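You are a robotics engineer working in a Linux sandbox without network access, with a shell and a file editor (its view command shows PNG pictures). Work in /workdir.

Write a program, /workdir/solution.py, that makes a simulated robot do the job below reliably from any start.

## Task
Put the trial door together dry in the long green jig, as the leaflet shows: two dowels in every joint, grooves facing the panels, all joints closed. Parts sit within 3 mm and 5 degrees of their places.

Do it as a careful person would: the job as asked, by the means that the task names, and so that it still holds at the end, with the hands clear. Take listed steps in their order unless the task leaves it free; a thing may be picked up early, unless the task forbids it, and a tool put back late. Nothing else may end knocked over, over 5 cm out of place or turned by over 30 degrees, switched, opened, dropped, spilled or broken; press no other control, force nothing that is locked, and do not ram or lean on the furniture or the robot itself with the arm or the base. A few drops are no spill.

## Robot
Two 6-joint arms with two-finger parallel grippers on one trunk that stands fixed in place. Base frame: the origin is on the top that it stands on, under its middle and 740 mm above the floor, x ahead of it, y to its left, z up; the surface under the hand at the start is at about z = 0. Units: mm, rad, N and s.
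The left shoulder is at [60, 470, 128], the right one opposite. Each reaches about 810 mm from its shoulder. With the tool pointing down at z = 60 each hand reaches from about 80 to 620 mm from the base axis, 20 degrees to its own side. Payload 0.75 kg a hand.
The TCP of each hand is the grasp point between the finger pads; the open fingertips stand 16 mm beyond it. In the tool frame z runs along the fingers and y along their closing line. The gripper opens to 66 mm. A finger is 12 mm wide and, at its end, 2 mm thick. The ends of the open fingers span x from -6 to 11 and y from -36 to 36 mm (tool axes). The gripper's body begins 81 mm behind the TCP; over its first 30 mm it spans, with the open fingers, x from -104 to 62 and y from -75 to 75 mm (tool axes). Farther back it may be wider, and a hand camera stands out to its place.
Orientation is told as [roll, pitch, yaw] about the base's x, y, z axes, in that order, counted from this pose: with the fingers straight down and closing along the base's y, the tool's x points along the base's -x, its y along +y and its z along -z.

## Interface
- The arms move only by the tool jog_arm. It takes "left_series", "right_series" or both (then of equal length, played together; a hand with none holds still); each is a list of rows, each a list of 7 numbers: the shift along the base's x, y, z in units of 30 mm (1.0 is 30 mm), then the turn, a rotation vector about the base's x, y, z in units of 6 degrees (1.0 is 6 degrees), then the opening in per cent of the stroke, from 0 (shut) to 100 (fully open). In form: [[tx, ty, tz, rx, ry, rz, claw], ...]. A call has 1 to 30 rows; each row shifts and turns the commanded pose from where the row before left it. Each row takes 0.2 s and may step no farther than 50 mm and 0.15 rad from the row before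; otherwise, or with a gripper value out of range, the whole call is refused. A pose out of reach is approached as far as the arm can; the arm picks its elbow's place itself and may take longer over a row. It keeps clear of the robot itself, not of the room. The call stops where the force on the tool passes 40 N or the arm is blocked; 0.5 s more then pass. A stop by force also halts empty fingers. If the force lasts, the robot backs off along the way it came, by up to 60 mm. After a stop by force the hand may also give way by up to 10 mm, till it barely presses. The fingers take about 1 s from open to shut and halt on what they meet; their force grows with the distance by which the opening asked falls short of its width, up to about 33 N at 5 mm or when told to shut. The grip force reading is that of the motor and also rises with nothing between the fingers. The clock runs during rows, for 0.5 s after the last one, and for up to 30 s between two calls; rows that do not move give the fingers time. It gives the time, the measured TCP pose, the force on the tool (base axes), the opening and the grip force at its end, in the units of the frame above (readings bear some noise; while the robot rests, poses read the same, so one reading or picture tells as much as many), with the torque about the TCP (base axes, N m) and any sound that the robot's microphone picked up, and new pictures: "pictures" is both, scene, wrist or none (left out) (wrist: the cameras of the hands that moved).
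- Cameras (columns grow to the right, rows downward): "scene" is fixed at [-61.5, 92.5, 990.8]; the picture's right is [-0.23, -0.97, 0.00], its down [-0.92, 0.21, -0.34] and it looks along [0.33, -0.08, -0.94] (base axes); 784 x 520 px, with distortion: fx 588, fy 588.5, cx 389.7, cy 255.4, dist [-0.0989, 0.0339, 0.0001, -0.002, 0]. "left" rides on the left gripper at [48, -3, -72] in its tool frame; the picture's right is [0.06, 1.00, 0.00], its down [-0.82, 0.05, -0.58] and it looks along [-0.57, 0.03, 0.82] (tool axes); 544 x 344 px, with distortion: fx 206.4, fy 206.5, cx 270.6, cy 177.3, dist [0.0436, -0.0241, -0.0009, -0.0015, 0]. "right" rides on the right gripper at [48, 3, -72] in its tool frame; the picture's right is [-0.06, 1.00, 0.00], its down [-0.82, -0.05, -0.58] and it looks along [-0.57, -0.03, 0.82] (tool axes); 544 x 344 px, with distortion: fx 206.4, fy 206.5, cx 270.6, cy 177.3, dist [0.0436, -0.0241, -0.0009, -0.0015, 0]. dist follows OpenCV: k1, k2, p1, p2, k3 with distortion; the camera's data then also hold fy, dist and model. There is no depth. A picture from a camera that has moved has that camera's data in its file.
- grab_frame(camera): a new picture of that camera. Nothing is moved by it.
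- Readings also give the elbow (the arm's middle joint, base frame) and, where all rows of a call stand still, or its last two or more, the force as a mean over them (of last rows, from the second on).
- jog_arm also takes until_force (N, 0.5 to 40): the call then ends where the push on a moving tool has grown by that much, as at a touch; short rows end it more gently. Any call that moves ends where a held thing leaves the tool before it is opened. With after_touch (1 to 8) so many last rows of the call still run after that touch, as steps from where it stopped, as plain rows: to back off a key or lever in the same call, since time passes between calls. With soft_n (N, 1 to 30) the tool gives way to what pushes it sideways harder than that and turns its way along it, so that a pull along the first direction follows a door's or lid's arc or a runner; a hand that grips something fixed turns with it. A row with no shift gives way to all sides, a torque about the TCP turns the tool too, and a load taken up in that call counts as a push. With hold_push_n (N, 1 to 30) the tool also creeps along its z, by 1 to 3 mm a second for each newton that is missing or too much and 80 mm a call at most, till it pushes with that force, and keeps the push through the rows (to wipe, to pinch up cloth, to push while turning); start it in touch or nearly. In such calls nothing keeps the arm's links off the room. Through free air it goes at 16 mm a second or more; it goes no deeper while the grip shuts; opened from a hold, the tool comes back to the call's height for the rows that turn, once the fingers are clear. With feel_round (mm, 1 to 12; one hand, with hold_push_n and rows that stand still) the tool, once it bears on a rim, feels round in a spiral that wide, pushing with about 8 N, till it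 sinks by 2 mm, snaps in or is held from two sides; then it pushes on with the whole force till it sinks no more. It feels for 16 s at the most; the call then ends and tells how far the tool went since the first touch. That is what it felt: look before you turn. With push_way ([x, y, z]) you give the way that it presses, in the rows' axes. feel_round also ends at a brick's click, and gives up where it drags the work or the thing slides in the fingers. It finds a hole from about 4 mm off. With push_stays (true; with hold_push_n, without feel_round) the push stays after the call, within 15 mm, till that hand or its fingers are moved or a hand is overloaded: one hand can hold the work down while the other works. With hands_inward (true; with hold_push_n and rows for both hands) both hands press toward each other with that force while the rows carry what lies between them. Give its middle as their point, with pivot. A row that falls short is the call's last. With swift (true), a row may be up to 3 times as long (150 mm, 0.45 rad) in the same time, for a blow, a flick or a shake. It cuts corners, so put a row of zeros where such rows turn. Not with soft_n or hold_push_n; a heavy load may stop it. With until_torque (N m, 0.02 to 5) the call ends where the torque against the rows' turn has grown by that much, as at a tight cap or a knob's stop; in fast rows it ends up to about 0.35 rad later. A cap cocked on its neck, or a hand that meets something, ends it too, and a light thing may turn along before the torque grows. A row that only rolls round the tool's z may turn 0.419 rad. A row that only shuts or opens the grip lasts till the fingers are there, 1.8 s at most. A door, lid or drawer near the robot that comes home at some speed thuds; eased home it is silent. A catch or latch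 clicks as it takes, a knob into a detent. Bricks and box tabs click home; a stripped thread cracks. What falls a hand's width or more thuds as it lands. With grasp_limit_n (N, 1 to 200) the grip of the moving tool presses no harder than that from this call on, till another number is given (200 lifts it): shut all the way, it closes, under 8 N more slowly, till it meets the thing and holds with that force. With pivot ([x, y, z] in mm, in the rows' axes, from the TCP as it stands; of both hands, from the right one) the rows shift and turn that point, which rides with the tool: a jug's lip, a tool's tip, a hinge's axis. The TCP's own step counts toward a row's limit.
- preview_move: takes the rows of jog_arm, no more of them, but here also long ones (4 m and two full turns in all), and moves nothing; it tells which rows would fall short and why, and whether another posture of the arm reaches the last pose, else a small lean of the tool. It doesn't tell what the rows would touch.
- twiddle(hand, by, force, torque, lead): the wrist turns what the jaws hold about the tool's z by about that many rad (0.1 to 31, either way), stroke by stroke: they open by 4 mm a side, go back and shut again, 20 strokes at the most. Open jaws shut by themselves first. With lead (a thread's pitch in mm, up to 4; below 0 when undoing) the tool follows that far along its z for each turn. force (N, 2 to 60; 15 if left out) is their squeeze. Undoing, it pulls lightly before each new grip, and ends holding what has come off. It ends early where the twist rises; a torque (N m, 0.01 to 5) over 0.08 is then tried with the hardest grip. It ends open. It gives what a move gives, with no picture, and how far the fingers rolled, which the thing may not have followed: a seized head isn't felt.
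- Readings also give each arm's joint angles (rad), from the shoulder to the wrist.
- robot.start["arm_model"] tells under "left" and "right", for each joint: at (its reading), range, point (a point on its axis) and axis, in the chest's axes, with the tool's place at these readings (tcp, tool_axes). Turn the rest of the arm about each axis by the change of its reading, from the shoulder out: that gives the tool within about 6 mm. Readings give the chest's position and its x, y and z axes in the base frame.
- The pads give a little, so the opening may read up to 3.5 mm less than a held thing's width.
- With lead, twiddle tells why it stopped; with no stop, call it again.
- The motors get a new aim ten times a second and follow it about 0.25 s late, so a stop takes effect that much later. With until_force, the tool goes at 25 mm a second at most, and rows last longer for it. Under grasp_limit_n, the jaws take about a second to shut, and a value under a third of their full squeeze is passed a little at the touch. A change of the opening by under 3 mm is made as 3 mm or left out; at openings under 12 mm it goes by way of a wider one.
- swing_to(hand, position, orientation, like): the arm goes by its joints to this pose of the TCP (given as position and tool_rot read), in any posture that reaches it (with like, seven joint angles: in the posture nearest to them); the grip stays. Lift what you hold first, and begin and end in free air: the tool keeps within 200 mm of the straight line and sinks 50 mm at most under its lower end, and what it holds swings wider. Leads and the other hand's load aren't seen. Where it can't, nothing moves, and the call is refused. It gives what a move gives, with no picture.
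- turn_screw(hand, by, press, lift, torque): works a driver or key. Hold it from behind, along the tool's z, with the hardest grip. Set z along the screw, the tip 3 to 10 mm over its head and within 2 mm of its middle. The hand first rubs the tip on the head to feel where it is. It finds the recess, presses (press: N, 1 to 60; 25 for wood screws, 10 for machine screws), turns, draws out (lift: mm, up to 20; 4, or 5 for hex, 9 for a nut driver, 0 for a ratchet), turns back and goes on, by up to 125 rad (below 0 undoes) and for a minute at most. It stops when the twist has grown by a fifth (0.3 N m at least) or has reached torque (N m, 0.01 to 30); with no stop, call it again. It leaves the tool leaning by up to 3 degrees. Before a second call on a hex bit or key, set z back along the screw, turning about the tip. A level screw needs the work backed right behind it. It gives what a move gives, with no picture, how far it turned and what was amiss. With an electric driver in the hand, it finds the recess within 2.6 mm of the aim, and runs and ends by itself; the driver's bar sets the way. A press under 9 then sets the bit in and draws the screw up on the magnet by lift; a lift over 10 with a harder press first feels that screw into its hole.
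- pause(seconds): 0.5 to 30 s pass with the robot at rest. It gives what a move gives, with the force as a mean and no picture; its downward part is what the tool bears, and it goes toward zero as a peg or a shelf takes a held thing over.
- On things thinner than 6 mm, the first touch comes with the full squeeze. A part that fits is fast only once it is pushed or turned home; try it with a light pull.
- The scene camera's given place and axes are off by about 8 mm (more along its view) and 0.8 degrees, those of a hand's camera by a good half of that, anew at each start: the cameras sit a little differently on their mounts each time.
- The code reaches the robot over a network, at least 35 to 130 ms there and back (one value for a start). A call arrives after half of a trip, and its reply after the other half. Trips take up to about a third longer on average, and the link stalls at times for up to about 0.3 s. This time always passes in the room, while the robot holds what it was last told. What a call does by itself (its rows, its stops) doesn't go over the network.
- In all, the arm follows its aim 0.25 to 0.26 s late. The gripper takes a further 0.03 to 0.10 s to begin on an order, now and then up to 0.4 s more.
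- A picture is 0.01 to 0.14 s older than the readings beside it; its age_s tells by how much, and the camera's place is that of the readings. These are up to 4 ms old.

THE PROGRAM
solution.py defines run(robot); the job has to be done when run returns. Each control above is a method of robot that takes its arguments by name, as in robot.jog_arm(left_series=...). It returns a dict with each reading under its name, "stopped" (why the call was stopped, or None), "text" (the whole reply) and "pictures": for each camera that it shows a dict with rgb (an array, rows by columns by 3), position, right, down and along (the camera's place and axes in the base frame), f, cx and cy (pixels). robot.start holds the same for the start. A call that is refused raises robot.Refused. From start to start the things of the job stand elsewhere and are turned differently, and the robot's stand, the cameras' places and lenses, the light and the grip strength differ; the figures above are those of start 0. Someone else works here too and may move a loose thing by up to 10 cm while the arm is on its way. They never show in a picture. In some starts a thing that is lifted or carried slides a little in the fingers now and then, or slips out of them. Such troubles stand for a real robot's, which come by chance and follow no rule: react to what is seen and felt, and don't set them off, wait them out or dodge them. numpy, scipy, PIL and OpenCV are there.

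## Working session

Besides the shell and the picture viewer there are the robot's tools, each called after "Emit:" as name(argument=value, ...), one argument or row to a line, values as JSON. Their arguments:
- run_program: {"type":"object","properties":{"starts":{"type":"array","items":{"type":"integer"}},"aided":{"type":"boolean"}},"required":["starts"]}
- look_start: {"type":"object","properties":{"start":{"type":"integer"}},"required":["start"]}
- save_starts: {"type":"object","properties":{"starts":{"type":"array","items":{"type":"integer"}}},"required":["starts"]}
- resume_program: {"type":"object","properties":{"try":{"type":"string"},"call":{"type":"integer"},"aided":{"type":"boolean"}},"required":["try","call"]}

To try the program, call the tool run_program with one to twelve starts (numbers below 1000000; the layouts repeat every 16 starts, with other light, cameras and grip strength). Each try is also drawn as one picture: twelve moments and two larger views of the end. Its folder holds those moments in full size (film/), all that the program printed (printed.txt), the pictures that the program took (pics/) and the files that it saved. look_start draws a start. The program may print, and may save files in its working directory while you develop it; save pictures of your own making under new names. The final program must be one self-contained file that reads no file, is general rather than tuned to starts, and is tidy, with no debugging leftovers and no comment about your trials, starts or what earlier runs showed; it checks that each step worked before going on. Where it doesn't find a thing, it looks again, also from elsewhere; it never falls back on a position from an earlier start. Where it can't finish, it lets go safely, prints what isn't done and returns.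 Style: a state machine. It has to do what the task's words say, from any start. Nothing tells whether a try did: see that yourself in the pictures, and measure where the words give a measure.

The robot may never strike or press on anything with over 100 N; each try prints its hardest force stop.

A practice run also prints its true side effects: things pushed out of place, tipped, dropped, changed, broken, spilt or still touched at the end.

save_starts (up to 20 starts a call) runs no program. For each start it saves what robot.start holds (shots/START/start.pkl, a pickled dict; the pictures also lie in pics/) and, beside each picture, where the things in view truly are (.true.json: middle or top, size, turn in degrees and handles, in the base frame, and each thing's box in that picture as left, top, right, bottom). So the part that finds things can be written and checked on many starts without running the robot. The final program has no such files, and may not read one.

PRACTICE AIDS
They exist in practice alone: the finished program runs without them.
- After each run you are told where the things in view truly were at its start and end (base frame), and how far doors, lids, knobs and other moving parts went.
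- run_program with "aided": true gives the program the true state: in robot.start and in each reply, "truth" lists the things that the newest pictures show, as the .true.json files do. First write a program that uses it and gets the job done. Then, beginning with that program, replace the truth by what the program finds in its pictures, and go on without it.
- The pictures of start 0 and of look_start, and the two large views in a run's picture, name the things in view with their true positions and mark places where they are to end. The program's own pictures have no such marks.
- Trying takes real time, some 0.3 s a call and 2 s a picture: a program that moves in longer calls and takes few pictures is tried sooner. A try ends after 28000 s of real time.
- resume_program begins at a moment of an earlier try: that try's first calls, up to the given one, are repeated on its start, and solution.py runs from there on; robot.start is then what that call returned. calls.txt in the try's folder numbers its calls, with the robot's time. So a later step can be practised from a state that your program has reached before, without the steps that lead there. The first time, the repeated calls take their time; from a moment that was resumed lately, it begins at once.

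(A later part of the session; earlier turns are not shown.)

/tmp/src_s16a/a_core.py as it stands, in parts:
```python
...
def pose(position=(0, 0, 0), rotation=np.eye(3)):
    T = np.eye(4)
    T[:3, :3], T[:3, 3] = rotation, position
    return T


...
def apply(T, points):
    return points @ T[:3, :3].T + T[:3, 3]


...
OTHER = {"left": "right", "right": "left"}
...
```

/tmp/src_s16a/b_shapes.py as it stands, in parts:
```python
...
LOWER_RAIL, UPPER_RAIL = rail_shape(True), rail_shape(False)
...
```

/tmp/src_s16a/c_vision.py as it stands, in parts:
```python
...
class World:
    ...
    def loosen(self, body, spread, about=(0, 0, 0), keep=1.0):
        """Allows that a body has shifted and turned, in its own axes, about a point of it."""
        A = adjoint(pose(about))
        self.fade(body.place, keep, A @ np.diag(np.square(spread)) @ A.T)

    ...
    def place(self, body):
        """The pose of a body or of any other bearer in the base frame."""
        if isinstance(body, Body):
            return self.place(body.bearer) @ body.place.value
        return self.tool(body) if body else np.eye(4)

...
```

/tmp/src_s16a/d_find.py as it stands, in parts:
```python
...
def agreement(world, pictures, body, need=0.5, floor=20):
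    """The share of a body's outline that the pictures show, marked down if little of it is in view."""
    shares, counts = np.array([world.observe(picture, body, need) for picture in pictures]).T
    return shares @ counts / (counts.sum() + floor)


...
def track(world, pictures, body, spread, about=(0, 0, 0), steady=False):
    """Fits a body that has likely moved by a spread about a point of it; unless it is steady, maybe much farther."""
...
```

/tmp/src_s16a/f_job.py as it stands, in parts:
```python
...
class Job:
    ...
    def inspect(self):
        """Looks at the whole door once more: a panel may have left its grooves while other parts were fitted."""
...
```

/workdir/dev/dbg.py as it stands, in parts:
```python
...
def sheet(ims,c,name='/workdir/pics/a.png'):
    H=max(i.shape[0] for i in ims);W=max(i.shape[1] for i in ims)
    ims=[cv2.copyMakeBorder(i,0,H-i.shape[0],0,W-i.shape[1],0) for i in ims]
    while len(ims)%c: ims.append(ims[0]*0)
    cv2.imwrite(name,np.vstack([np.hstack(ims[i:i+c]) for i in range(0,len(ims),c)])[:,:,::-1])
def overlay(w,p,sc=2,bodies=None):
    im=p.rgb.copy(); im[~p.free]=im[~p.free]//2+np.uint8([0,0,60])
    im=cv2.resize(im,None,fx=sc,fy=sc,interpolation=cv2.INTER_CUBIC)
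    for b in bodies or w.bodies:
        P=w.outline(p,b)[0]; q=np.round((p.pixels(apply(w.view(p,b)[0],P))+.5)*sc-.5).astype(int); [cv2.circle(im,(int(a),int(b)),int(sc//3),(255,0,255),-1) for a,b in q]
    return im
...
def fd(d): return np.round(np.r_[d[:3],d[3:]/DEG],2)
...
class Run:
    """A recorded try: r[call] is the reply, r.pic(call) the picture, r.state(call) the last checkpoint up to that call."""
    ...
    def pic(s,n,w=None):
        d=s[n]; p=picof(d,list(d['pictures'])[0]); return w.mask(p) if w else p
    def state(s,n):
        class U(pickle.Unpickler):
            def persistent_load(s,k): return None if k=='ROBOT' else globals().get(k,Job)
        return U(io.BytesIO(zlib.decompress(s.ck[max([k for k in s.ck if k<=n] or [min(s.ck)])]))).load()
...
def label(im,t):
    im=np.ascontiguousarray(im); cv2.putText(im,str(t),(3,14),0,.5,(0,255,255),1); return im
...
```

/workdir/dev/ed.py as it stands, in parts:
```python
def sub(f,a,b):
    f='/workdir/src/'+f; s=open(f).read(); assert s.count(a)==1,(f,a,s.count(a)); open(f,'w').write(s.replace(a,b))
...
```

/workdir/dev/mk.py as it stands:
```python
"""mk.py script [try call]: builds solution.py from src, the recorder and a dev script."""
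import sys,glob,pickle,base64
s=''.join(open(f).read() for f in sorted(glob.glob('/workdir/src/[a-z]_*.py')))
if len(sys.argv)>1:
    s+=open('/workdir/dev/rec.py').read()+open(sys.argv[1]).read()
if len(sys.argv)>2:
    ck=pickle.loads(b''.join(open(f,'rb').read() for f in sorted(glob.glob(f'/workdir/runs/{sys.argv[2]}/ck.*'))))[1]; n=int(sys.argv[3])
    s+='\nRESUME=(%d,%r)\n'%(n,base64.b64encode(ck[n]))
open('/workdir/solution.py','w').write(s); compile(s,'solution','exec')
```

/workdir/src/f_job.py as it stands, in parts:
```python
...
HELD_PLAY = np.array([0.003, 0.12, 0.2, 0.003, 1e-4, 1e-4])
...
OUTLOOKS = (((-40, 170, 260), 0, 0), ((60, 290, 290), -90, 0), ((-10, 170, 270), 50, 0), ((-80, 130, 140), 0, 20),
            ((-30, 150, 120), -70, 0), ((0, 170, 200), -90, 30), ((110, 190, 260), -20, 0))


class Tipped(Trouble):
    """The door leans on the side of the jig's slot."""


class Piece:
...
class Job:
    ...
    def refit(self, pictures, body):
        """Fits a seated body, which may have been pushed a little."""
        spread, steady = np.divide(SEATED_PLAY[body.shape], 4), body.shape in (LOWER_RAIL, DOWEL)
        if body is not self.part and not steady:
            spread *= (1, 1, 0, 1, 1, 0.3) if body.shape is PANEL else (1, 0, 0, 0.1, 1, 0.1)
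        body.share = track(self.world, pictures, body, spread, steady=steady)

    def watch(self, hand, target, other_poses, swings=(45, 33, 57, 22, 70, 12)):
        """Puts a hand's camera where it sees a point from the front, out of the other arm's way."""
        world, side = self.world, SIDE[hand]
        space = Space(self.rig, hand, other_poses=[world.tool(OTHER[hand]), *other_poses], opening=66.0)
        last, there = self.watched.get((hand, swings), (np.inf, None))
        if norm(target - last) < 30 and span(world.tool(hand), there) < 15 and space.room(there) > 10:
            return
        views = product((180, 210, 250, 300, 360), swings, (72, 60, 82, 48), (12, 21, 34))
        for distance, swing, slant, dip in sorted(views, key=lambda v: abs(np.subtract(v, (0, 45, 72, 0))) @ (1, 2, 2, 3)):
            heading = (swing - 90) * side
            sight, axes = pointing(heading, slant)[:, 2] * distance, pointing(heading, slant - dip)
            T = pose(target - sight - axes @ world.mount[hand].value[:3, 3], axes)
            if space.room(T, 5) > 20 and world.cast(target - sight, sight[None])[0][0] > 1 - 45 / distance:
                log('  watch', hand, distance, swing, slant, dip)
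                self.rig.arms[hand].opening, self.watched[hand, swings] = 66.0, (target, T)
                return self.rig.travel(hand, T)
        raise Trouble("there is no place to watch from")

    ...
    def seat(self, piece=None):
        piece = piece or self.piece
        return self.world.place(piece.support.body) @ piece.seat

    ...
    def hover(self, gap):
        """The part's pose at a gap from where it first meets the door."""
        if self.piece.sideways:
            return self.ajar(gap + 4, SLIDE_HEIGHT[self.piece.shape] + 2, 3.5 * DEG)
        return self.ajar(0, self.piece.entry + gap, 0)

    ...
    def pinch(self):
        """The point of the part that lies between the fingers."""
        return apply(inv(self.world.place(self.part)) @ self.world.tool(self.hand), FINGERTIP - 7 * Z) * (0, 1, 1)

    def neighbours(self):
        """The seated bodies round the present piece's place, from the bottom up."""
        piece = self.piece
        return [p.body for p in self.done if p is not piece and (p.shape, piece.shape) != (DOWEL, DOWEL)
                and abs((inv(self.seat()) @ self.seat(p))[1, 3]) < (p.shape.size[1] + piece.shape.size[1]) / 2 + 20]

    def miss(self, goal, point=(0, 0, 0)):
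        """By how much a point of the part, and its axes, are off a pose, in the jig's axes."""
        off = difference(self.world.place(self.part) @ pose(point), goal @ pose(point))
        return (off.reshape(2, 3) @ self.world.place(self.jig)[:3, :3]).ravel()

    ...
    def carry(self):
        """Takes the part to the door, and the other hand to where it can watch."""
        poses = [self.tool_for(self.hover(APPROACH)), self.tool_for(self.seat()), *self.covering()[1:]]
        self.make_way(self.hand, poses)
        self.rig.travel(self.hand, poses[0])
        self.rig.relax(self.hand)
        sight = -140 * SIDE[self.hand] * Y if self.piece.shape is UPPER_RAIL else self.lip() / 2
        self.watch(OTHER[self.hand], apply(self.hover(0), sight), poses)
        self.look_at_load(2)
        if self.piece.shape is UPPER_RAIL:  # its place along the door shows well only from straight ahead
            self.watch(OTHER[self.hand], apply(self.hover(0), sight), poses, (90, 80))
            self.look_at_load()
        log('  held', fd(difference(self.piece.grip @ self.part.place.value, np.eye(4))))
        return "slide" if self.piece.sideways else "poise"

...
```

```bash
cd /workdir && cat > /tmp/v58.py <<'EOF'
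exec(open('/workdir/dev/dbg.py').read())
log=lambda *a:None; save=lambda *a:None
r=Run('058_start27')
views=[(1023,'180 22 72 12'),(1027,'same')]
names=['180 45 48 34','180 57 48 34','180 64 48 34','150 57 48 34','150 70 48 34','180 57 36 34','180 70 36 21','180 70 48 34','180 80 48 34','180 90 48 34']
print(r.pics(1020))
ims=[]
for k,name in enumerate(names):
    n=1031+3*k
    out=[]
    for dy in (0,-3,3):
        j=r.state(n); w=j.world
        j.part.place.value=j.part.place.value@pose((0,dy,0))
        if dy: w.loosen(j.part,(0,1.5,0,0,0,0))
        pics=[r.pic(n-1,w),r.pic(n,w)]
        b4=j.miss(j.seat())
        for body in (j.jig,j.rack): agreement(w,pics,body)
        for body in j.neighbours(): j.refit(pics,body)
        sh=track(w,pics,j.part,HELD_PLAY*1,j.pinch())
        out.append('%.2f->%s %.2f'%(b4[1],fd(j.miss(j.seat()))[:3],sh))
        if not dy: ims.append(label(overlay(w,pics[0],1,[j.part]),name))
    print(name,*out,flush=True)
sheet(ims,3)
EOF
timeout 560 python3 /tmp/v58.py
```

```text
[1024, 1025, 1027, 1028, 1030, 1031, 1033, 1034, 1036, 1037, 1039, 1040, 1042, 1043, 1045, 1046, 1048, 1049, 1051, 1052, 1054, 1055, 1057, 1058]
180 45 48 34 -2.11->[-0.33 -3.05 18.27] 0.81 -5.11->[-0.37 -3.07 18.28] 0.80 0.89->[-0.32 -3.03 18.25] 0.83
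180 57 48 34 -2.11->[-0.24 -3.03 18.6 ] 0.88 -5.11->[-0.31 -3.11 18.63] 0.87 0.89->[-0.24  1.   18.63] 0.80
180 64 48 34 -2.11->[-0.15 -3.2  18.43] 0.84 -5.11->[-0.25 -3.42 18.5 ] 0.84 0.89->[-0.2  -0.71 18.47] 0.81
150 57 48 34 -2.11->[-0.08 -3.2  18.57] 0.85 -5.11->[-0.15 -3.23 18.63] 0.85 0.89->[-0.1  -3.19 18.61] 0.86
150 70 48 34 -2.11->[ 0.06 -3.02 18.55] 0.93 -5.11->[ 0.03 -3.1  18.56] 0.93 0.89->[ 0.08 -3.01 18.54] 0.93
180 57 36 34 -2.11->[-0.27 -3.18 18.63] 0.87 -5.11->[-0.36 -3.26 18.7 ] 0.89 0.89->[-0.31 -0.02 18.68] 0.84
180 70 36 21 -2.13->[-0.15 -2.99 18.72] 0.90 -5.13->[-0.21 -3.1  18.76] 0.86 0.87->[-0.14  0.1  18.75] 0.79
180 70 48 34 -2.13->[-0.23 -2.88 18.54] 0.85 -5.13->[-0.31 -3.19 18.57] 0.86 0.87->[-0.25  2.13 18.59] 0.78
180 80 48 34 -2.13->[-0.29 -3.12 18.5 ] 0.81 -5.13->[-0.43 -3.29 18.6 ] 0.83 0.87->[-0.34 -3.16 18.54] 0.82
180 90 48 34 -2.13->[-0.57 -1.45 18.61] 0.80 -5.13->[-0.52 -1.36 18.6 ] 0.79 0.87->[-0.41 -1.16 18.51] 0.78
```

View /workdir/pics/a.png

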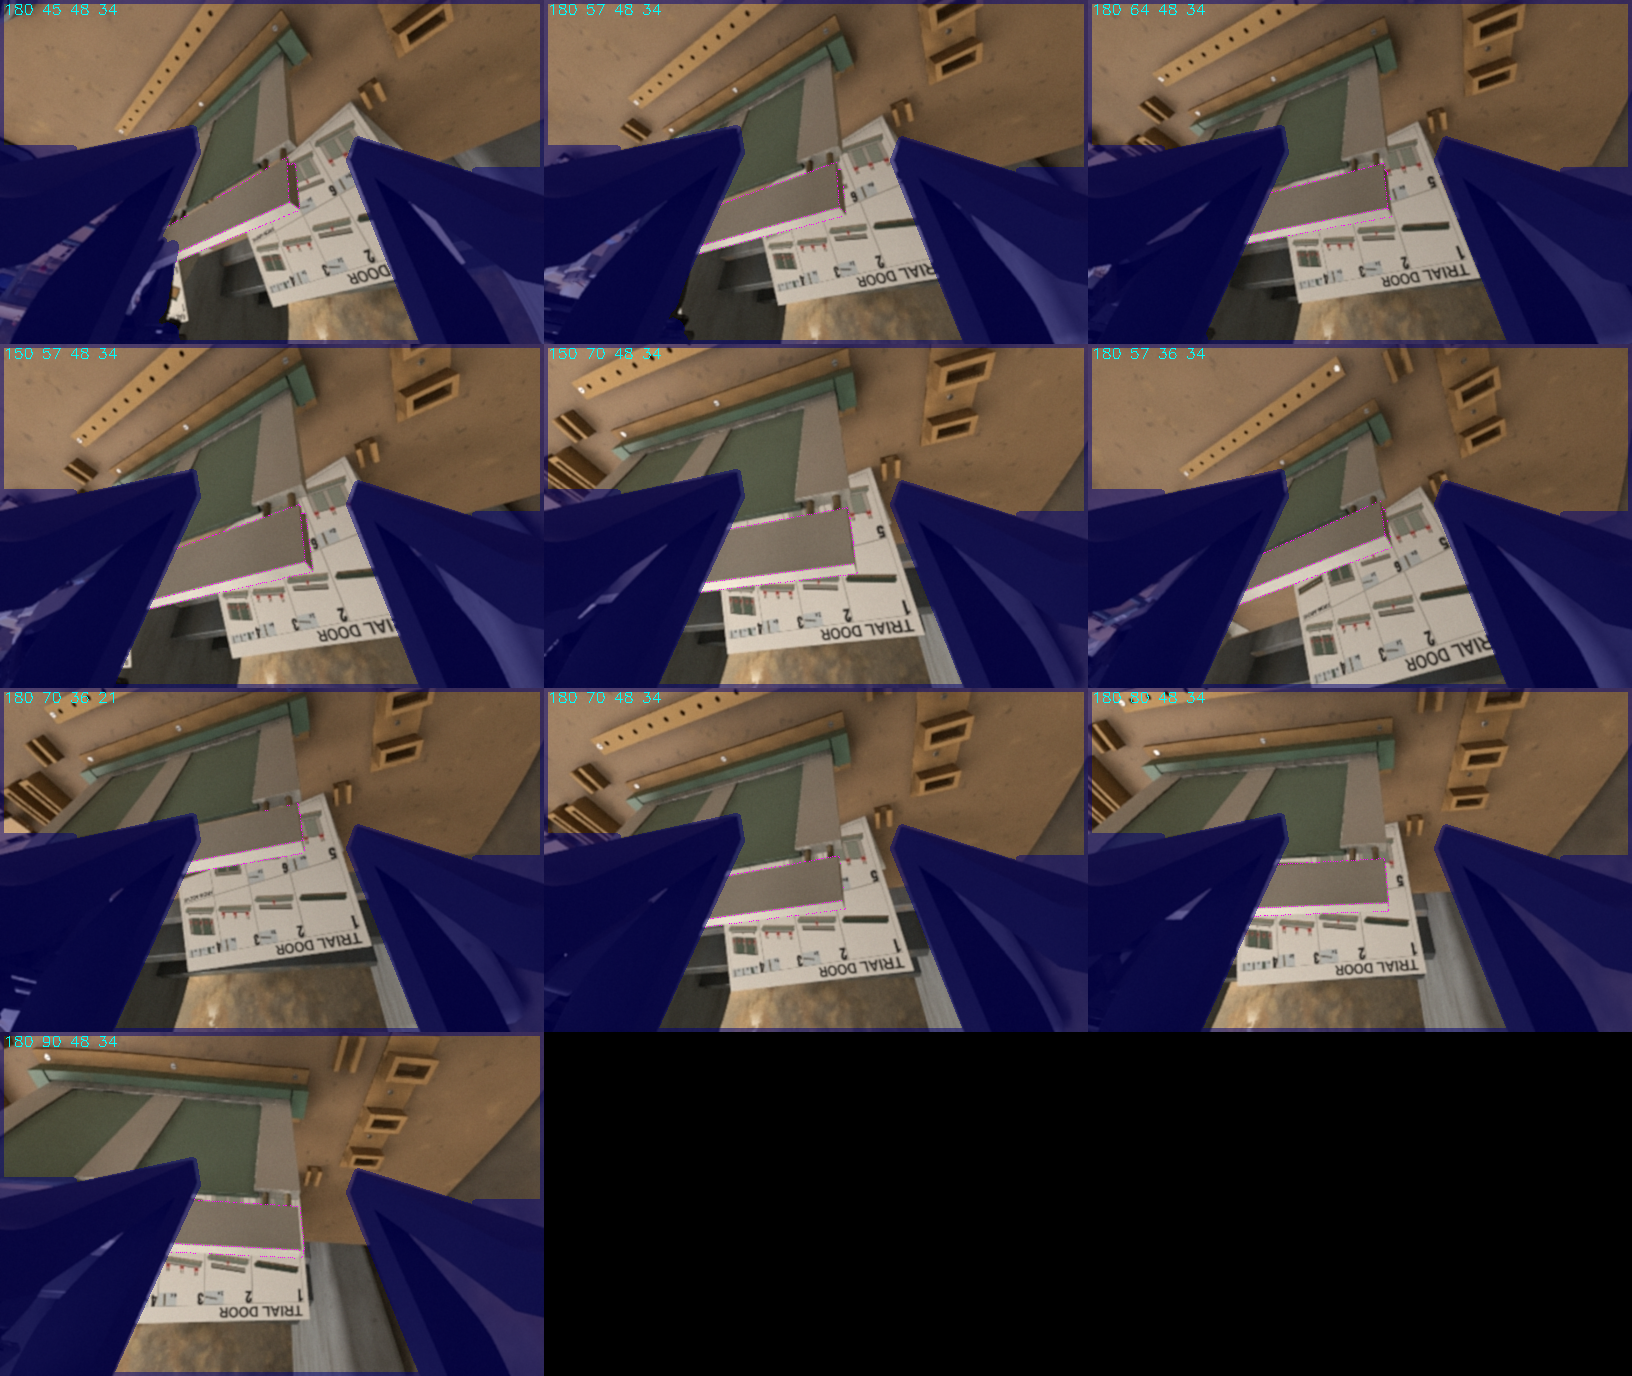

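```bash
cd /workdir && cat dev/ed.py && cat > /tmp/e1.py <<'EOF'
exec(open('/workdir/dev/ed.py').read())
F='f_job'
import inspect
print(inspect.signature(sub))
EOF
python3 /tmp/e1.py; cat dev/t_plan.py; cat src/e_motion.py
```

```text
def sub(f,a,b):
    f='/workdir/src/'+f; s=open(f).read(); assert s.count(a)==1,(f,a,s.count(a)); open(f,'w').write(s.replace(a,b))
def between(f,a,b,new):
    """replace from the start of a up to the start of b"""
    f='/workdir/src/'+f; s=open(f).read(); assert s.count(a)==1,(f,a,s.count(a)); i=s.index(a); j=s.index(b,i+1) if b else len(s); open(f,'w').write(s[:i]+new+s[j:])
(f, a, b)
"""t_plan.py x y [first piece]: kinematic dry run of the whole job, with no vision"""
exec(open('/workdir/dev/dbg.py').read())
LAST={}
def log(*a):
    if a[0].strip() in ('grip','watch'): LAST[a[0].strip()+' '+a[1]]=' '.join(map(str,a[2:]))
    if a[0].strip()=='touch': LAST['touch '+a[1]]=str(a[2])
def save(*a): pass
peek=save
note=lambda a,b:b
wider=lambda a,b,c:c
class Fake:
    Refused=KeyError
    def __init__(s):
        s.T=dict(HOME); s.open={h:66. for h in SIDE}; s.t=0; s.job=None
        d=pickle.load(open('/workdir/shots/0/start.pkl','rb')); s.start=d
    def reply(s):
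        r=dict(time_s=s.t,stopped=None,text='')
        for h in SIDE:
            T=s.T[h]; r[h+'_position']=T[:3,3]; r[h+'_tool_rot']=Rotation.from_matrix(T[:3,:3]@TOOL_DOWN).as_euler('xyz')
            r[h+'_joint angles']=np.insert(inverse(h,T),2,0); r[h+'_ft_force']=np.zeros(3); r[h+'_gripper_force']=0
            j=s.job; w=s.open[h]
            if j and j.part and (j.state in('grasp','straighten','clasp') or j.part.bearer==h): w=max(w,j.part.shape.size[0]-1)
            r[h+'_grip_width']=w
        return r
    def jog_arm(s,**k):
        for h in SIDE:
            for row in k.get(h+'_series',[]):
                assert norm(row[:3])*30<50 and norm(row[3:6])*6*DEG<0.15,row
                s.T[h]=pose(s.T[h][:3,3]+np.array(row[:3])*30,rot(np.array(row[3:6])*6*DEG)@s.T[h][:3,:3]); s.open[h]=row[6]*.66; s.t+=.2; LAST['elbow']=min('%03d %s %s %s'%(inverse(h,s.T[h])[2]/DEG,h,s.job.state,s.T[h][:3,3].round()),LAST.get('elbow','999'))
        s.t+=.5
        if 'hold_push_n' in k: s.T[s.job.hand]=raised(s.T[s.job.hand],-s.job.height())
        return s.reply()
    def swing_to(s,hand,position,orientation,like):
        s.T[hand]=pose(position,Rotation.from_euler('xyz',orientation).as_matrix()@TOOL_DOWN); return s.reply()
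Arm.lead=lambda s,q,w:np.zeros(6); Job.look=lambda *a,**k:[]; track=lambda *a,**k:1.0
_sw=Rig.stroke
def stroke(s,h,path,point,sway=(),force=0,**k):
    j=s.robot.job
    if force and j.state!='lower' and (j.state=='press' or j.piece.shape not in (DOWEL,UPPER_RAIL)): path=s.line(h,[raised(s.world.tool(h),-j.height()*(.3 if j.piece.shape in UPRIGHTS else 1) if j.state!='press' else apply(j.seat(),j.piece.shape.size[2]*Z)[2]-apply(s.world.tool(h),point)[2])])
    return _sw(s,h,path,point,sway)
Rig.stroke=stroke
def build(x,y,first,rail=None):
    f=Fake(); j=Job(f); f.job=j; w=j.world; j.rig.take(f.reply()); [j.rig.relax(h) for h in SIDE]; J=pose((x,y,0)); Q=turn(Z*np.pi/2)
    add=lambda s,p,R=np.eye(4):w.add(s,J@pose(p)@R,UNSURE)
    j.jig=add(JIG,(0,0,0)); j.rack=add(RACK,(-100,0,0)); add(LOWER_RAIL,*(rail or((46,248,6),Q))); add(UPPER_RAIL,(46,-248,6),Q)
    add(STILE,(-55,336,6),HALF_TURN); add(MUNTIN,(20,336,6)); add(STILE,(95,336,6)); add(PANEL,(30,-317,6),Q); add(PANEL,(30,-374,6),Q)
    for yy,*_ in FULL_RACK.pegs: w.add(DOWEL,pose((0,yy,RACK_FLOOR)),UNSURE,j.rack)
    jig=Piece('jig',JIG,None,None,np.eye(4)); jig.body=j.jig; j.todo=leaflet(jig,y); j.state='choose'
    return f,j
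if __name__=='__main__':
  f,j=build(float(sys.argv[1]),float(sys.argv[2]),sys.argv[3]); t0=time.time()
  while j.state:
    st=j.state; j.visits[st]+=1
    try: j.state=getattr(j,st)()
    except Trouble as e: print('TROUBLE',st,j.piece.name,e,LAST); raise
    if st=='check': print('%-28s t=%4.0f cpu=%3.0f'%(j.piece.name,f.t,time.time()-t0),'; '.join(k+' '+v for k,v in LAST.items()),flush=True); LAST.clear()
# ------------------------------------------------------------------------------------ motion

class Trouble(Exception):
    """A step did not go as it should."""


# What stands fixed round the station, as poses and half sizes: the camera's post, the walls on the left
# and behind the bench, and the two leaflets as far forward as they may lean.
FIXTURES = [(pose((0, 0, 400)), (25, 25, 400)), (pose((300, 700, 400)), (900, 90, 900)),
            (pose((760, 0, 400)), (90, 1200, 900))]
FIXTURES += [(pose((465, y, 0), rot(Y * 31 * DEG)) @ pose((50, 0, 150)), (50, 290, 150)) for y in (40, -780)]
ROW_UNITS = np.repeat([30, 6 * DEG], 3)
LEVERS = np.array([450, 450, 350, 220, 220, 180])  # about how far the hand goes as each joint turns


def joint_line(start, end, step):
    return list(np.linspace(start, end, int(norm((end - start) * LEVERS) / step) + 2)[1:])


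class Space:
    """The room that an arm and its load have among the things and beside the other arm."""

    def __init__(self, rig, hand, floor=36.0, ignore=(), other_poses=(), opening=None):
        world, other = rig.world, OTHER[hand]
        self.hand, self.floor, self.opening = hand, floor, opening or max(rig.width(hand), rig.arms[hand].opening)
        boxes = FIXTURES + [(world.place(b) @ pose(b.shape.limits.mean(0)), b.shape.size / 2)
                            for b in world.bodies if b.bearer != hand and b not in ignore]
        self.frames, self.halves = inv([T for T, _ in boxes]), np.array([half for _, half in boxes])
        self.other = np.vstack([arm_balls(other, inverse(other, T), rig.width(other))
                                for T in other_poses or [world.tool(other)]])
        self.load = np.zeros((0, 4))
        for body in world.bodies:
            if body.bearer == hand:
                radius, (low, high) = body.shape.size[0] / 2, body.shape.limits
                grid = [np.linspace(a + radius, b - radius, 1 + int((b - a) / 18)) for a, b in zip(low, high)]
                centres = apply(body.place.value, np.stack(np.meshgrid(*grid), -1).reshape(-1, 3))
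                self.load = np.c_[centres, np.full(len(centres), radius)]

    def gaps(self, T, spare=0.0):
        """The arm's gap to each obstacle at a pose of the tool; the last is far below zero if it is out of reach."""
        q = inverse(self.hand, T)
        balls = np.vstack([arm_balls(self.hand, q, self.opening), np.c_[apply(T, self.load[:, :3]), self.load[:, 3]]])
        centres, radii = balls[:, :3], balls[:, 3]
        local = centres @ self.frames[:, :3, :3].transpose(0, 2, 1) + self.frames[:, None, :3, 3]
        things = box_distance(local, self.halves[:, None])
        arm = (cdist(centres, self.other[:, :3]) - self.other[:, 3]).min(1) - 10
        gaps = (np.vstack([things, arm, centres[:, 2] - self.floor]) - radii).min(1)
        return np.append(gaps, 1000 if comfortable(self.hand, q, spare) else -1000)

    def room(self, T, spare=0.0):
        return self.gaps(T, spare).min()

    def route(self, start, goal, margin=18.0):
        """Waypoints of a short way that keeps a margin, which may shrink toward what is near the way's ends."""
        random, ends = np.random.default_rng(0), [(T, self.gaps(T)) for T in (start, goal)]

        def free(q):
            T, wanted = forward(self.hand, q)[0], margin
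            for end, gaps in ends:
                way = span(T, end)
                wanted = np.minimum(wanted, np.r_[gaps[:-1] - 2 + 0.08 * way, gaps[-1] if way < 50 else margin])
            return np.allclose(inverse(self.hand, T), q) and (self.gaps(T) >= wanted).all()

        def grow(tree, aim):
            branch = min(tree, key=lambda path: norm((path[-1] - aim) * LEVERS))
            steps = list(takewhile(free, joint_line(branch[-1], aim, 12)))
            tree += [branch + steps[:count] for count in (len(steps) // 2, len(steps)) if count]
            return branch + steps

        roots = np.array([inverse(self.hand, T) for T in (start, goal)])
        trees, aim, paths = [[[root]] for root in roots], roots[1], [None, None]
        for attempt in range(1500):
            first = attempt % 2
            paths[first] = grow(trees[first], aim)
            paths[1 - first] = grow(trees[1 - first], paths[first][-1])
            if np.allclose(paths[0][-1], paths[1][-1]):
                break
            share = np.clip(random.uniform(-0.5, 1.5), 0, 1)
            aim = (1 - share, share) @ roots + random.normal(0, random.choice((25, 60, 150)), 6) / LEVERS
        else:
            raise Trouble("there is no free way")
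        way = paths[0] + paths[1][-2::-1]
        for _ in range(80 * bool(attempt)):
            a, b = sorted(random.choice(len(way), 2, replace=False))
            shortcut = joint_line(way[a], way[b], 12)
            if len(shortcut) < b - a and all(map(free, random.permutation(shortcut))):
                way[a + 1:b + 1] = shortcut
        return [forward(self.hand, q)[0] for q in way[:0:-2][::-1]]


class Arm:
    """The commanded state of an arm, and the dead band that friction gives each of its joints."""

    # The middle and the half width of the bands, and what each mm of lever of the hand's weight adds to them.
    MIDDLE = DEG * np.array([(0, 0.21, -0.04, 0.03, -0.07, 0), (0, -0.00344, -0.00084, -0.0054, -0.0031, 0)])
    HALF = DEG * np.array([(0.125, 0.16, 0.22, 0.155, 0.225, 0.12), (0, 0.0021, 0.00085, 0.0004, 0.0005, 0)])
    SCATTER = np.repeat([0.38, 0.13 * DEG], 3)  # of the pose that a call ends at
    GIVE = DEG / np.array([3000, 4000, 7000, 1800, 2800, 1000])  # of each joint, for a torque of 1 N mm

    def __init__(self, hand, reply):
        self.hand, self.aim, self.opening = hand, read_pose(reply, hand), 66.0

    def lead(self, q, ways):
        """By how much the command has to lead joints that move these ways, or that are to stay put."""
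        lever = -effects(self.hand, q, -100 * Z)[2]
        return self.MIDDLE[0] + self.MIDDLE[1] * lever + np.sign(ways) * (self.HALF[0] + self.HALF[1] * abs(lever))

    def commands(self, q, postures, strain=0.0):
        """Commanded poses that take the joints through postures and ease them to rest; a strain makes them push."""
        aims, ways = [self.aim], np.zeros(6)
        for count, posture in enumerate(postures, 1):
            change = posture - q
            moves = np.abs(change) > np.where(change * ways > 0, 0.0, 0.02 * DEG)
            q, ways = q + change * moves, np.where(moves, change, ways)
            command = q + self.lead(q, ways) + strain * min(count / 3, 1)
            aims += straight(aims[-1], forward(self.hand, command)[0], 31)
        almost = shifted(aims[-1], 0.07 * difference(aims[-2], aims[-1]))
        return [*aims[1:-1], almost, aims[-1], aims[-1], aims[-1]]

    def rows(self, aims):
        rows = []
        for aim in aims:
            step = np.round(difference(aim, self.aim) / ROW_UNITS, 3)
            rows.append([*map(float, step), float(np.clip(self.opening / 0.66, 0, 100))])
            self.aim = shifted(self.aim, step * ROW_UNITS)
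        return rows


class Rig:
    """The robot, moved in true poses: its errors, as far as the world knows them, are allowed for."""

    def __init__(self, robot):
        self.robot, self.reply = robot, robot.start
        self.arms = {h: Arm(h, self.reply) for h in SIDE}
        told = {name: Picture(name, data, self.reply).told for name, data in self.reply["pictures"].items()}
        self.world = World(told["scene"], {h: inv(read_pose(self.reply, h)) @ told[h] for h in SIDE},
                           {h: read_posture(self.reply, h) for h in SIDE})

    def take(self, reply):
        self.reply = reply
        for hand in SIDE:
            self.world.moved(hand, read_posture(reply, hand))

    def width(self, hand):
        return self.reply[hand + "_grip_width"]

    def force(self, hand):
        return np.array(self.reply.get(hand + "_mean force", self.reply[hand + "_ft_force"]))

    def picture(self, camera):
        data = self.robot.grab_frame(camera=camera)["pictures"][camera]
        return self.world.mask(Picture(camera, data, self.reply))

    def play(self, aims):
        """Sends commanded poses, one for each row.  Tells whether the call was cut short."""
        count = max(map(len, aims.values()))
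        for first in range(0, count, 30):
            series = {h + "_series": self.arms[h].rows((a + a[-1:] * count)[first:min(first + 30, count)])
                      for h, a in aims.items()}
            self.take(self.robot.jog_arm(**series))
            if self.reply["stopped"] or "out of reach" in self.reply["text"]:
                for hand in SIDE:
                    self.arms[hand].aim = read_pose(self.reply, hand)
                return True
        return False

    def swing(self, hand, command):
        """Gives the joints a command outright, which leaves the commanded pose exactly known."""
        aim = forward(hand, command)[0]
        angles = Rotation.from_matrix(aim[:3, :3] @ TOOL_DOWN).as_euler("xyz")
        self.take(self.robot.swing_to(hand=hand, position=aim[:3, 3].tolist(), orientation=angles.tolist(),
                                      like=np.insert(command, 2, 0).tolist()))
        self.arms[hand].aim = aim

    def relax(self, hand):
        """Lets an arm stay where it is without pushing."""
        q = self.world.q[hand]
        try:
            self.swing(hand, q + self.arms[hand].lead(q, 0))
        except self.robot.Refused:
            log('  RELAX REFUSED')
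            self.play({hand: self.arms[hand].commands(q, [q])})

    def drive(self, aims):
        if self.play(aims):
            for hand in SIDE:
                self.relax(hand)
            raise Trouble("a move was cut short")

    def follow(self, paths):
        """Takes one arm or both through lists of joint readings."""
        self.drive({hand: self.arms[hand].commands(self.world.q[hand], path) for hand, path in paths.items()})

    def line(self, hand, waypoints, step=24.0):
        """Joint readings along straight lines through true poses."""
        poses = [self.world.tool(hand)]
        for goal in waypoints:
            poses += straight(poses[-1], goal, step)
        return np.array([inverse(hand, T) - self.world.joint_error(hand) for T in poses[1:]])

    def go(self, hand, *waypoints, step=24.0):
        self.follow({hand: self.line(hand, waypoints, step)})

    def travel(self, hand, goal):
        """Goes to a pose by a way that is clear of everything known."""
        self.go(hand, *Space(self, hand).route(self.world.tool(hand), goal))

    def effects(self, hand, point):
        return effects(hand, self.world.q[hand] + self.world.joint_error(hand), point)

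    def nudge(self, hand, goal, point, limits):
        """A fine move by only those joints that are worth their scatter, judged at a point of the tool."""
        wanted = np.r_[difference(goal @ pose(point), self.world.tool(hand) @ pose(point)) / limits, np.zeros(6)]
        gains = np.r_[self.effects(hand, point) / np.reshape(limits, (6, 1)), np.eye(6) / (6 * DEG)]
        scatter = np.minimum(norm(inv(self.effects(hand, 0 * Z)) * Arm.SCATTER, axis=1), 0.2 * DEG)
        choices = []
        for used in list(product((0, 1), repeat=6))[1:]:
            change = np.linalg.lstsq(gains * used, wanted, rcond=1e-9)[0] * used
            left = np.abs(gains @ change - wanted)
            choices.append((norm(np.maximum(left, 8 * left - 4))**2 + norm(gains * used * scatter)**2, change))
        q, change = self.world.q[hand], min(choices, key=lambda choice: choice[0])[1]
        self.follow({hand: joint_line(q, q + change, 8)})

    def bring(self, hand, goal, point, leeway):
        """Moves an empty hand straight to a pose, till a point of it is within so much of its place."""
        self.go(hand, goal, step=7)
        for _ in range(5):
            if (np.abs(apply(goal, point) - apply(self.world.tool(hand), point)) < leeway).all():
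                return
            self.nudge(hand, goal, point, (*leeway, 0.025, 0.025, 0.025))

    def sink(self, hand, point, depth):
        """Joint readings that lower a point of the tool by the shoulder alone, so that it cannot stray."""
        q = self.world.q[hand]
        return joint_line(q, q - np.eye(6)[1] * depth / self.effects(hand, point)[2, 1], 3)

    def steer(self, hand, point, shift):
        """Joint readings that shift a point of the tool a little by the shoulder and the wrist, which rub least."""
        joints = np.eye(6)[:, [1, 3, 4, 5]]
        return self.world.q[hand] + joints @ np.linalg.solve(self.effects(hand, point)[[0, 1, 2, 5]] @ joints, [*shift, 0])

    def stroke(self, hand, path, point, sway=(), force=0.0, pace=1.0, slack=False):
        """Commands to follow a path in touch and bear down; a slack stroke does not insist on the path's start.

        Meanwhile a point of the tool sways along x and y, and about z and y, by as many of these as are given.
        """
        gains, sway = self.effects(hand, point), np.pad(sway, (0, 4 - len(sway)))
        moves = np.vstack([np.pad(inv(gains[[0, 1, 5], 3:]).T, ((0, 0), (3, 0))), inv(gains)[:, 4]])
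        path = [*path] + [path[-1]] * (26 - len(path) if sway.any() else 3 * bool(force))
        k = np.arange(1, len(path) + 1)[:, None]
        figure = np.sin(pace * k * (1.1, 0.75, 0.55, 1.1)) * np.minimum(np.minimum(k, k[::-1] - 1) / 6, 1) * sway
        start = path[0] if slack else self.world.q[hand]
        return self.arms[hand].commands(start, path + figure @ moves, -gains[2] * Arm.GIVE * force)

    def sweep(self, hand, *stroke, **how):
        self.drive({hand: self.stroke(hand, *stroke, **how)})

    def jaws(self, hand, opening):
        self.arms[hand].opening = opening
        self.drive({hand: [self.arms[hand].aim] * 3})


class Touch:
    """A hand's fingertips on a point of a seated part, which belongs at a level and leans by so much."""

    def __init__(self, rig, hand, tip, level, lean):
        self.rig, self.hand, self.tip, self.lean, self.way_out = rig, hand, tip, lean, None
        self.drift = np.array([level / 250, 0])  # by which a hand strays as it presses
        self.aim = np.append(apply(rig.world.tool(hand), tip)[:2] - lean, level)

    def off(self):
        return apply(self.rig.world.tool(self.hand), self.tip) - self.aim

    def stroke(self, sway, force):
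        """Commands for a round of pressing, which also steers the door toward plumb."""
        off = self.off()[:2]
        self.drift = np.clip(self.drift + 0.2 * (off - self.lean), -2, 2) * any(sway)
        self.lean = self.lean - np.clip(0.6 * self.lean, -1.5, 1.5)
        shift = np.append(-np.clip(0.6 * off, -1.5, 1.5) - self.drift, -0.5)
        return self.rig.stroke(self.hand, [self.rig.steer(self.hand, self.tip, shift)], self.tip, sway, force)


class Hold(Touch):
    """A hand that bears on a part with its grip or its palm, and keeps over the pose that it has when the part is home."""

    def __init__(self, rig, hand, tip, home, way_out=None):
        self.rig, self.hand, self.tip, self.home, self.way_out = rig, hand, tip, home, way_out
        self.drift, self.aim = np.zeros(2), apply(home, tip)

    def stroke(self, sway, force):
        off = self.off()
        self.drift = np.clip(self.drift + 0.3 * np.clip(off[:2], -1.5, 1.5), -2, 2)
        goal = pose([*-self.drift, off[2] - 0.5]) @ self.home
        return self.rig.stroke(self.hand, self.rig.line(self.hand, [goal]), self.tip, sway, force + 5, slack=True)
```

```bash
cd /workdir && cat > /tmp/e1.py <<'EOF'
exec(open('/workdir/dev/ed.py').read())
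F='f_job.py'
sub(F,'''    def watch(self, hand, target, other_poses, swings=(45, 33, 57, 22, 70, 12)):''','''    def watch(self, hand, target, other_poses, views=VIEWS):''')
sub(F,'''self.watched.get((hand, swings), (np.inf, None))''','''self.watched.get((hand, views), (np.inf, None))''')
sub(F,'''        views = product((180, 210, 250, 300, 360), swings, (72, 60, 82, 48), (12, 21, 34))
        for distance, swing, slant, dip in sorted(views, key=lambda v: abs(np.subtract(v, (0, 45, 72, 0))) @ (1, 2, 2, 3)):
''','''        for distance, swing, slant, dip in views:
''')
sub(F,'''self.watched[hand, swings]''','''self.watched[hand, views]''')
sub(F,'''            ((-30, 150, 120), -70, 0), ((0, 170, 200), -90, 30), ((110, 190, 260), -20, 0))
''','''            ((-30, 150, 120), -70, 0), ((0, 170, 200), -90, 30), ((110, 190, 260), -20, 0))

# How a hand watches a point of the door, the best first: distance, swing toward the front, slant, and the fingers' dip.
VIEWS = tuple(sorted(product((180, 210, 250, 300, 360), (45, 33, 57, 22, 70, 12), (72, 60, 82, 48), (12, 21, 34)),
                     key=lambda view: np.abs(np.subtract(view, (0, 45, 72, 0))) @ (1, 2, 2, 3)))
FRONT_VIEWS = (*product((150, 180), (57, 70, 45), (48, 36), (34, 21)), *VIEWS)
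''')
sub(F,'''        if self.piece.shape is UPPER_RAIL:  # its place along the door shows well only from straight ahead
            self.watch(OTHER[self.hand], apply(self.hover(0), sight), poses, (90, 80))
''','''        if self.piece.shape is UPPER_RAIL:  # its place along the door shows well only from the front
            self.watch(OTHER[self.hand], apply(self.hover(0), sight), poses, FRONT_VIEWS)
''')
EOF
python3 /tmp/e1.py; (timeout 280 python3 dev/t_plan.py 324 -3 x | tail -8 | cut -c1-220) & (timeout 280 python3 dev/t_plan.py 324 47 x | tail -2| cut -c1-220) ; wait;  timeout 280 python3 dev/t_plan.py 320 99 x | tail -2| cut -c1-220
```

```text
top rail                     t=1635 cpu= 24 elbow 071 right press [ 324. -112.  217.]; touch both (array([-0.01, -0.01,  0.  ]), array([0., 0., 0.])); watch right 180 45 72 12; watch left 180 22 72 12
The door is together.
dowel in the left stile      t=1159 cpu= 23 grip left 11 0 0 4.7 64; elbow 050 left reach [325. 113. 317.]; watch right 250 45 72 12; touch left 12.6
dowel in the muntin          t=1240 cpu= 23 grip left 11 0 24 4.2 49; elbow 039 left press [324.  19. 208.]; watch right 210 45 82 12; touch left -12.6
dowel in the muntin          t=1316 cpu= 24 grip right 11 0 21 4.2 46; elbow 040 right press [325. -15. 291.]; watch left 210 45 82 12; touch right -12.6
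dowel in the right stile     t=1395 cpu= 25 grip right 11 0 0 4.7 60; elbow 035 right reach [312.  10. 355.]; watch left 210 45 82 12; touch right -12.6
dowel in the right stile     t=1473 cpu= 25 grip right 11 0 0 4.7 65; elbow 057 right reach [ 287. -110.  284.]; watch left 250 45 72 12; touch right 12.6
top rail                     t=1543 cpu= 27 grip right 20 0 27 13.5 49; elbow 048 right carry [324.  -8. 299.]; watch left 180 12 72 12; watch right 180 45 72 12
top rail                     t=1660 cpu= 27 elbow 081 left press [324. 156. 217.]; touch both (array([-0.02,  0.02,  0.06]), array([0., 0., 0.])); watch right 180 45 72 12; watch left 180 12 72 12
The door is together.
top rail                     t=1631 cpu= 26 elbow 057 right press [320. -60. 217.]; touch both (array([0.02, 0.01, 0.  ]), array([0., 0., 0.])); watch right 180 45 72 12; watch left 180 33 72 12
The door is together.
```

```bash
cd /workdir && sed -i "s/    if a\[0\].strip() in ('grip','watch'): LAST\[a\[0\].strip()+' '+a\[1\]\]=' '.join(map(str,a\[2:\]))/    if a[0].strip() in ('grip','watch'): k=a[0].strip()+' '+a[1]; LAST[k]=(LAST.get(k,'')+' | ' if 'watch' in k and k in LAST else '')+' '.join(map(str,a[2:]))/" dev/t_plan.py && (timeout 280 python3 dev/t_plan.py 324 -3 x | tail -3 | head -1| cut -c1-260) & (sleep 1; timeout 280 python3 dev/t_plan.py 324 47 x | tail -3| head -1|cut -c1-260) ; wait;  (timeout 280 python3 dev/t_plan.py 316 104 x | tail -3| head -1|cut -c1-260) & timeout 280 python3 dev/t_plan.py 326 96 x | tail -3| head -1|cut -c1-260; wait; cat dev/go.py dev/go4.py
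```

```text
top rail                     t=1517 cpu= 25 grip right 20 0 36 13.2 47; elbow 046 right carry [324.  40. 298.]; watch left 180 22 72 12 | 150 57 48 34 | 180 22 72 12; watch right 180 45 72 12
top rail                     t=1543 cpu= 28 grip right 20 0 27 13.5 49; elbow 048 right carry [324.  -8. 299.]; watch left 180 45 48 12 | 150 57 48 34 | 180 12 72 12; watch right 180 45 72 12
top rail                     t=1513 cpu= 26 grip right 20 15 42 13.4 44; elbow 043 right carry [326.  72. 298.]; watch left 180 33 72 12 | 150 57 48 34 | 180 33 72 12; watch right 180 45 72 12
top rail                     t=1511 cpu= 28 grip right 12 15 45 18.8 47; elbow 046 right carry [316.  79. 305.]; watch left 180 33 72 12 | 150 45 48 34 | 180 33 72 12; watch right 180 45 72 12
@recorded
def run(robot):
    if 'RESUME' in globals():
        job=resume(robot)
        if 'time_s' in robot.start: job.rig.take(robot.start)
    else: job=Job(robot)
    try: job.run()
    finally:
        print('state',job.state,job.piece and job.piece.name,'done',len(job.done))
@recorded
def run(robot):
    job=resume(robot)
    if 'time_s' in robot.start: job.rig.take(robot.start)
    n=len(job.done); job.todo=job.todo[:1]
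    job.inspect=None; del job.inspect
    Job.inspect=lambda s:"report"
    try: job.run()
    finally:
        print('state',job.state,job.piece and job.piece.name,'done',len(job.done))
```

```bash
cd /workdir && cp -r src /tmp/src_s17a && python3 dev/mk.py dev/go.py
```

```text
(no output)
```

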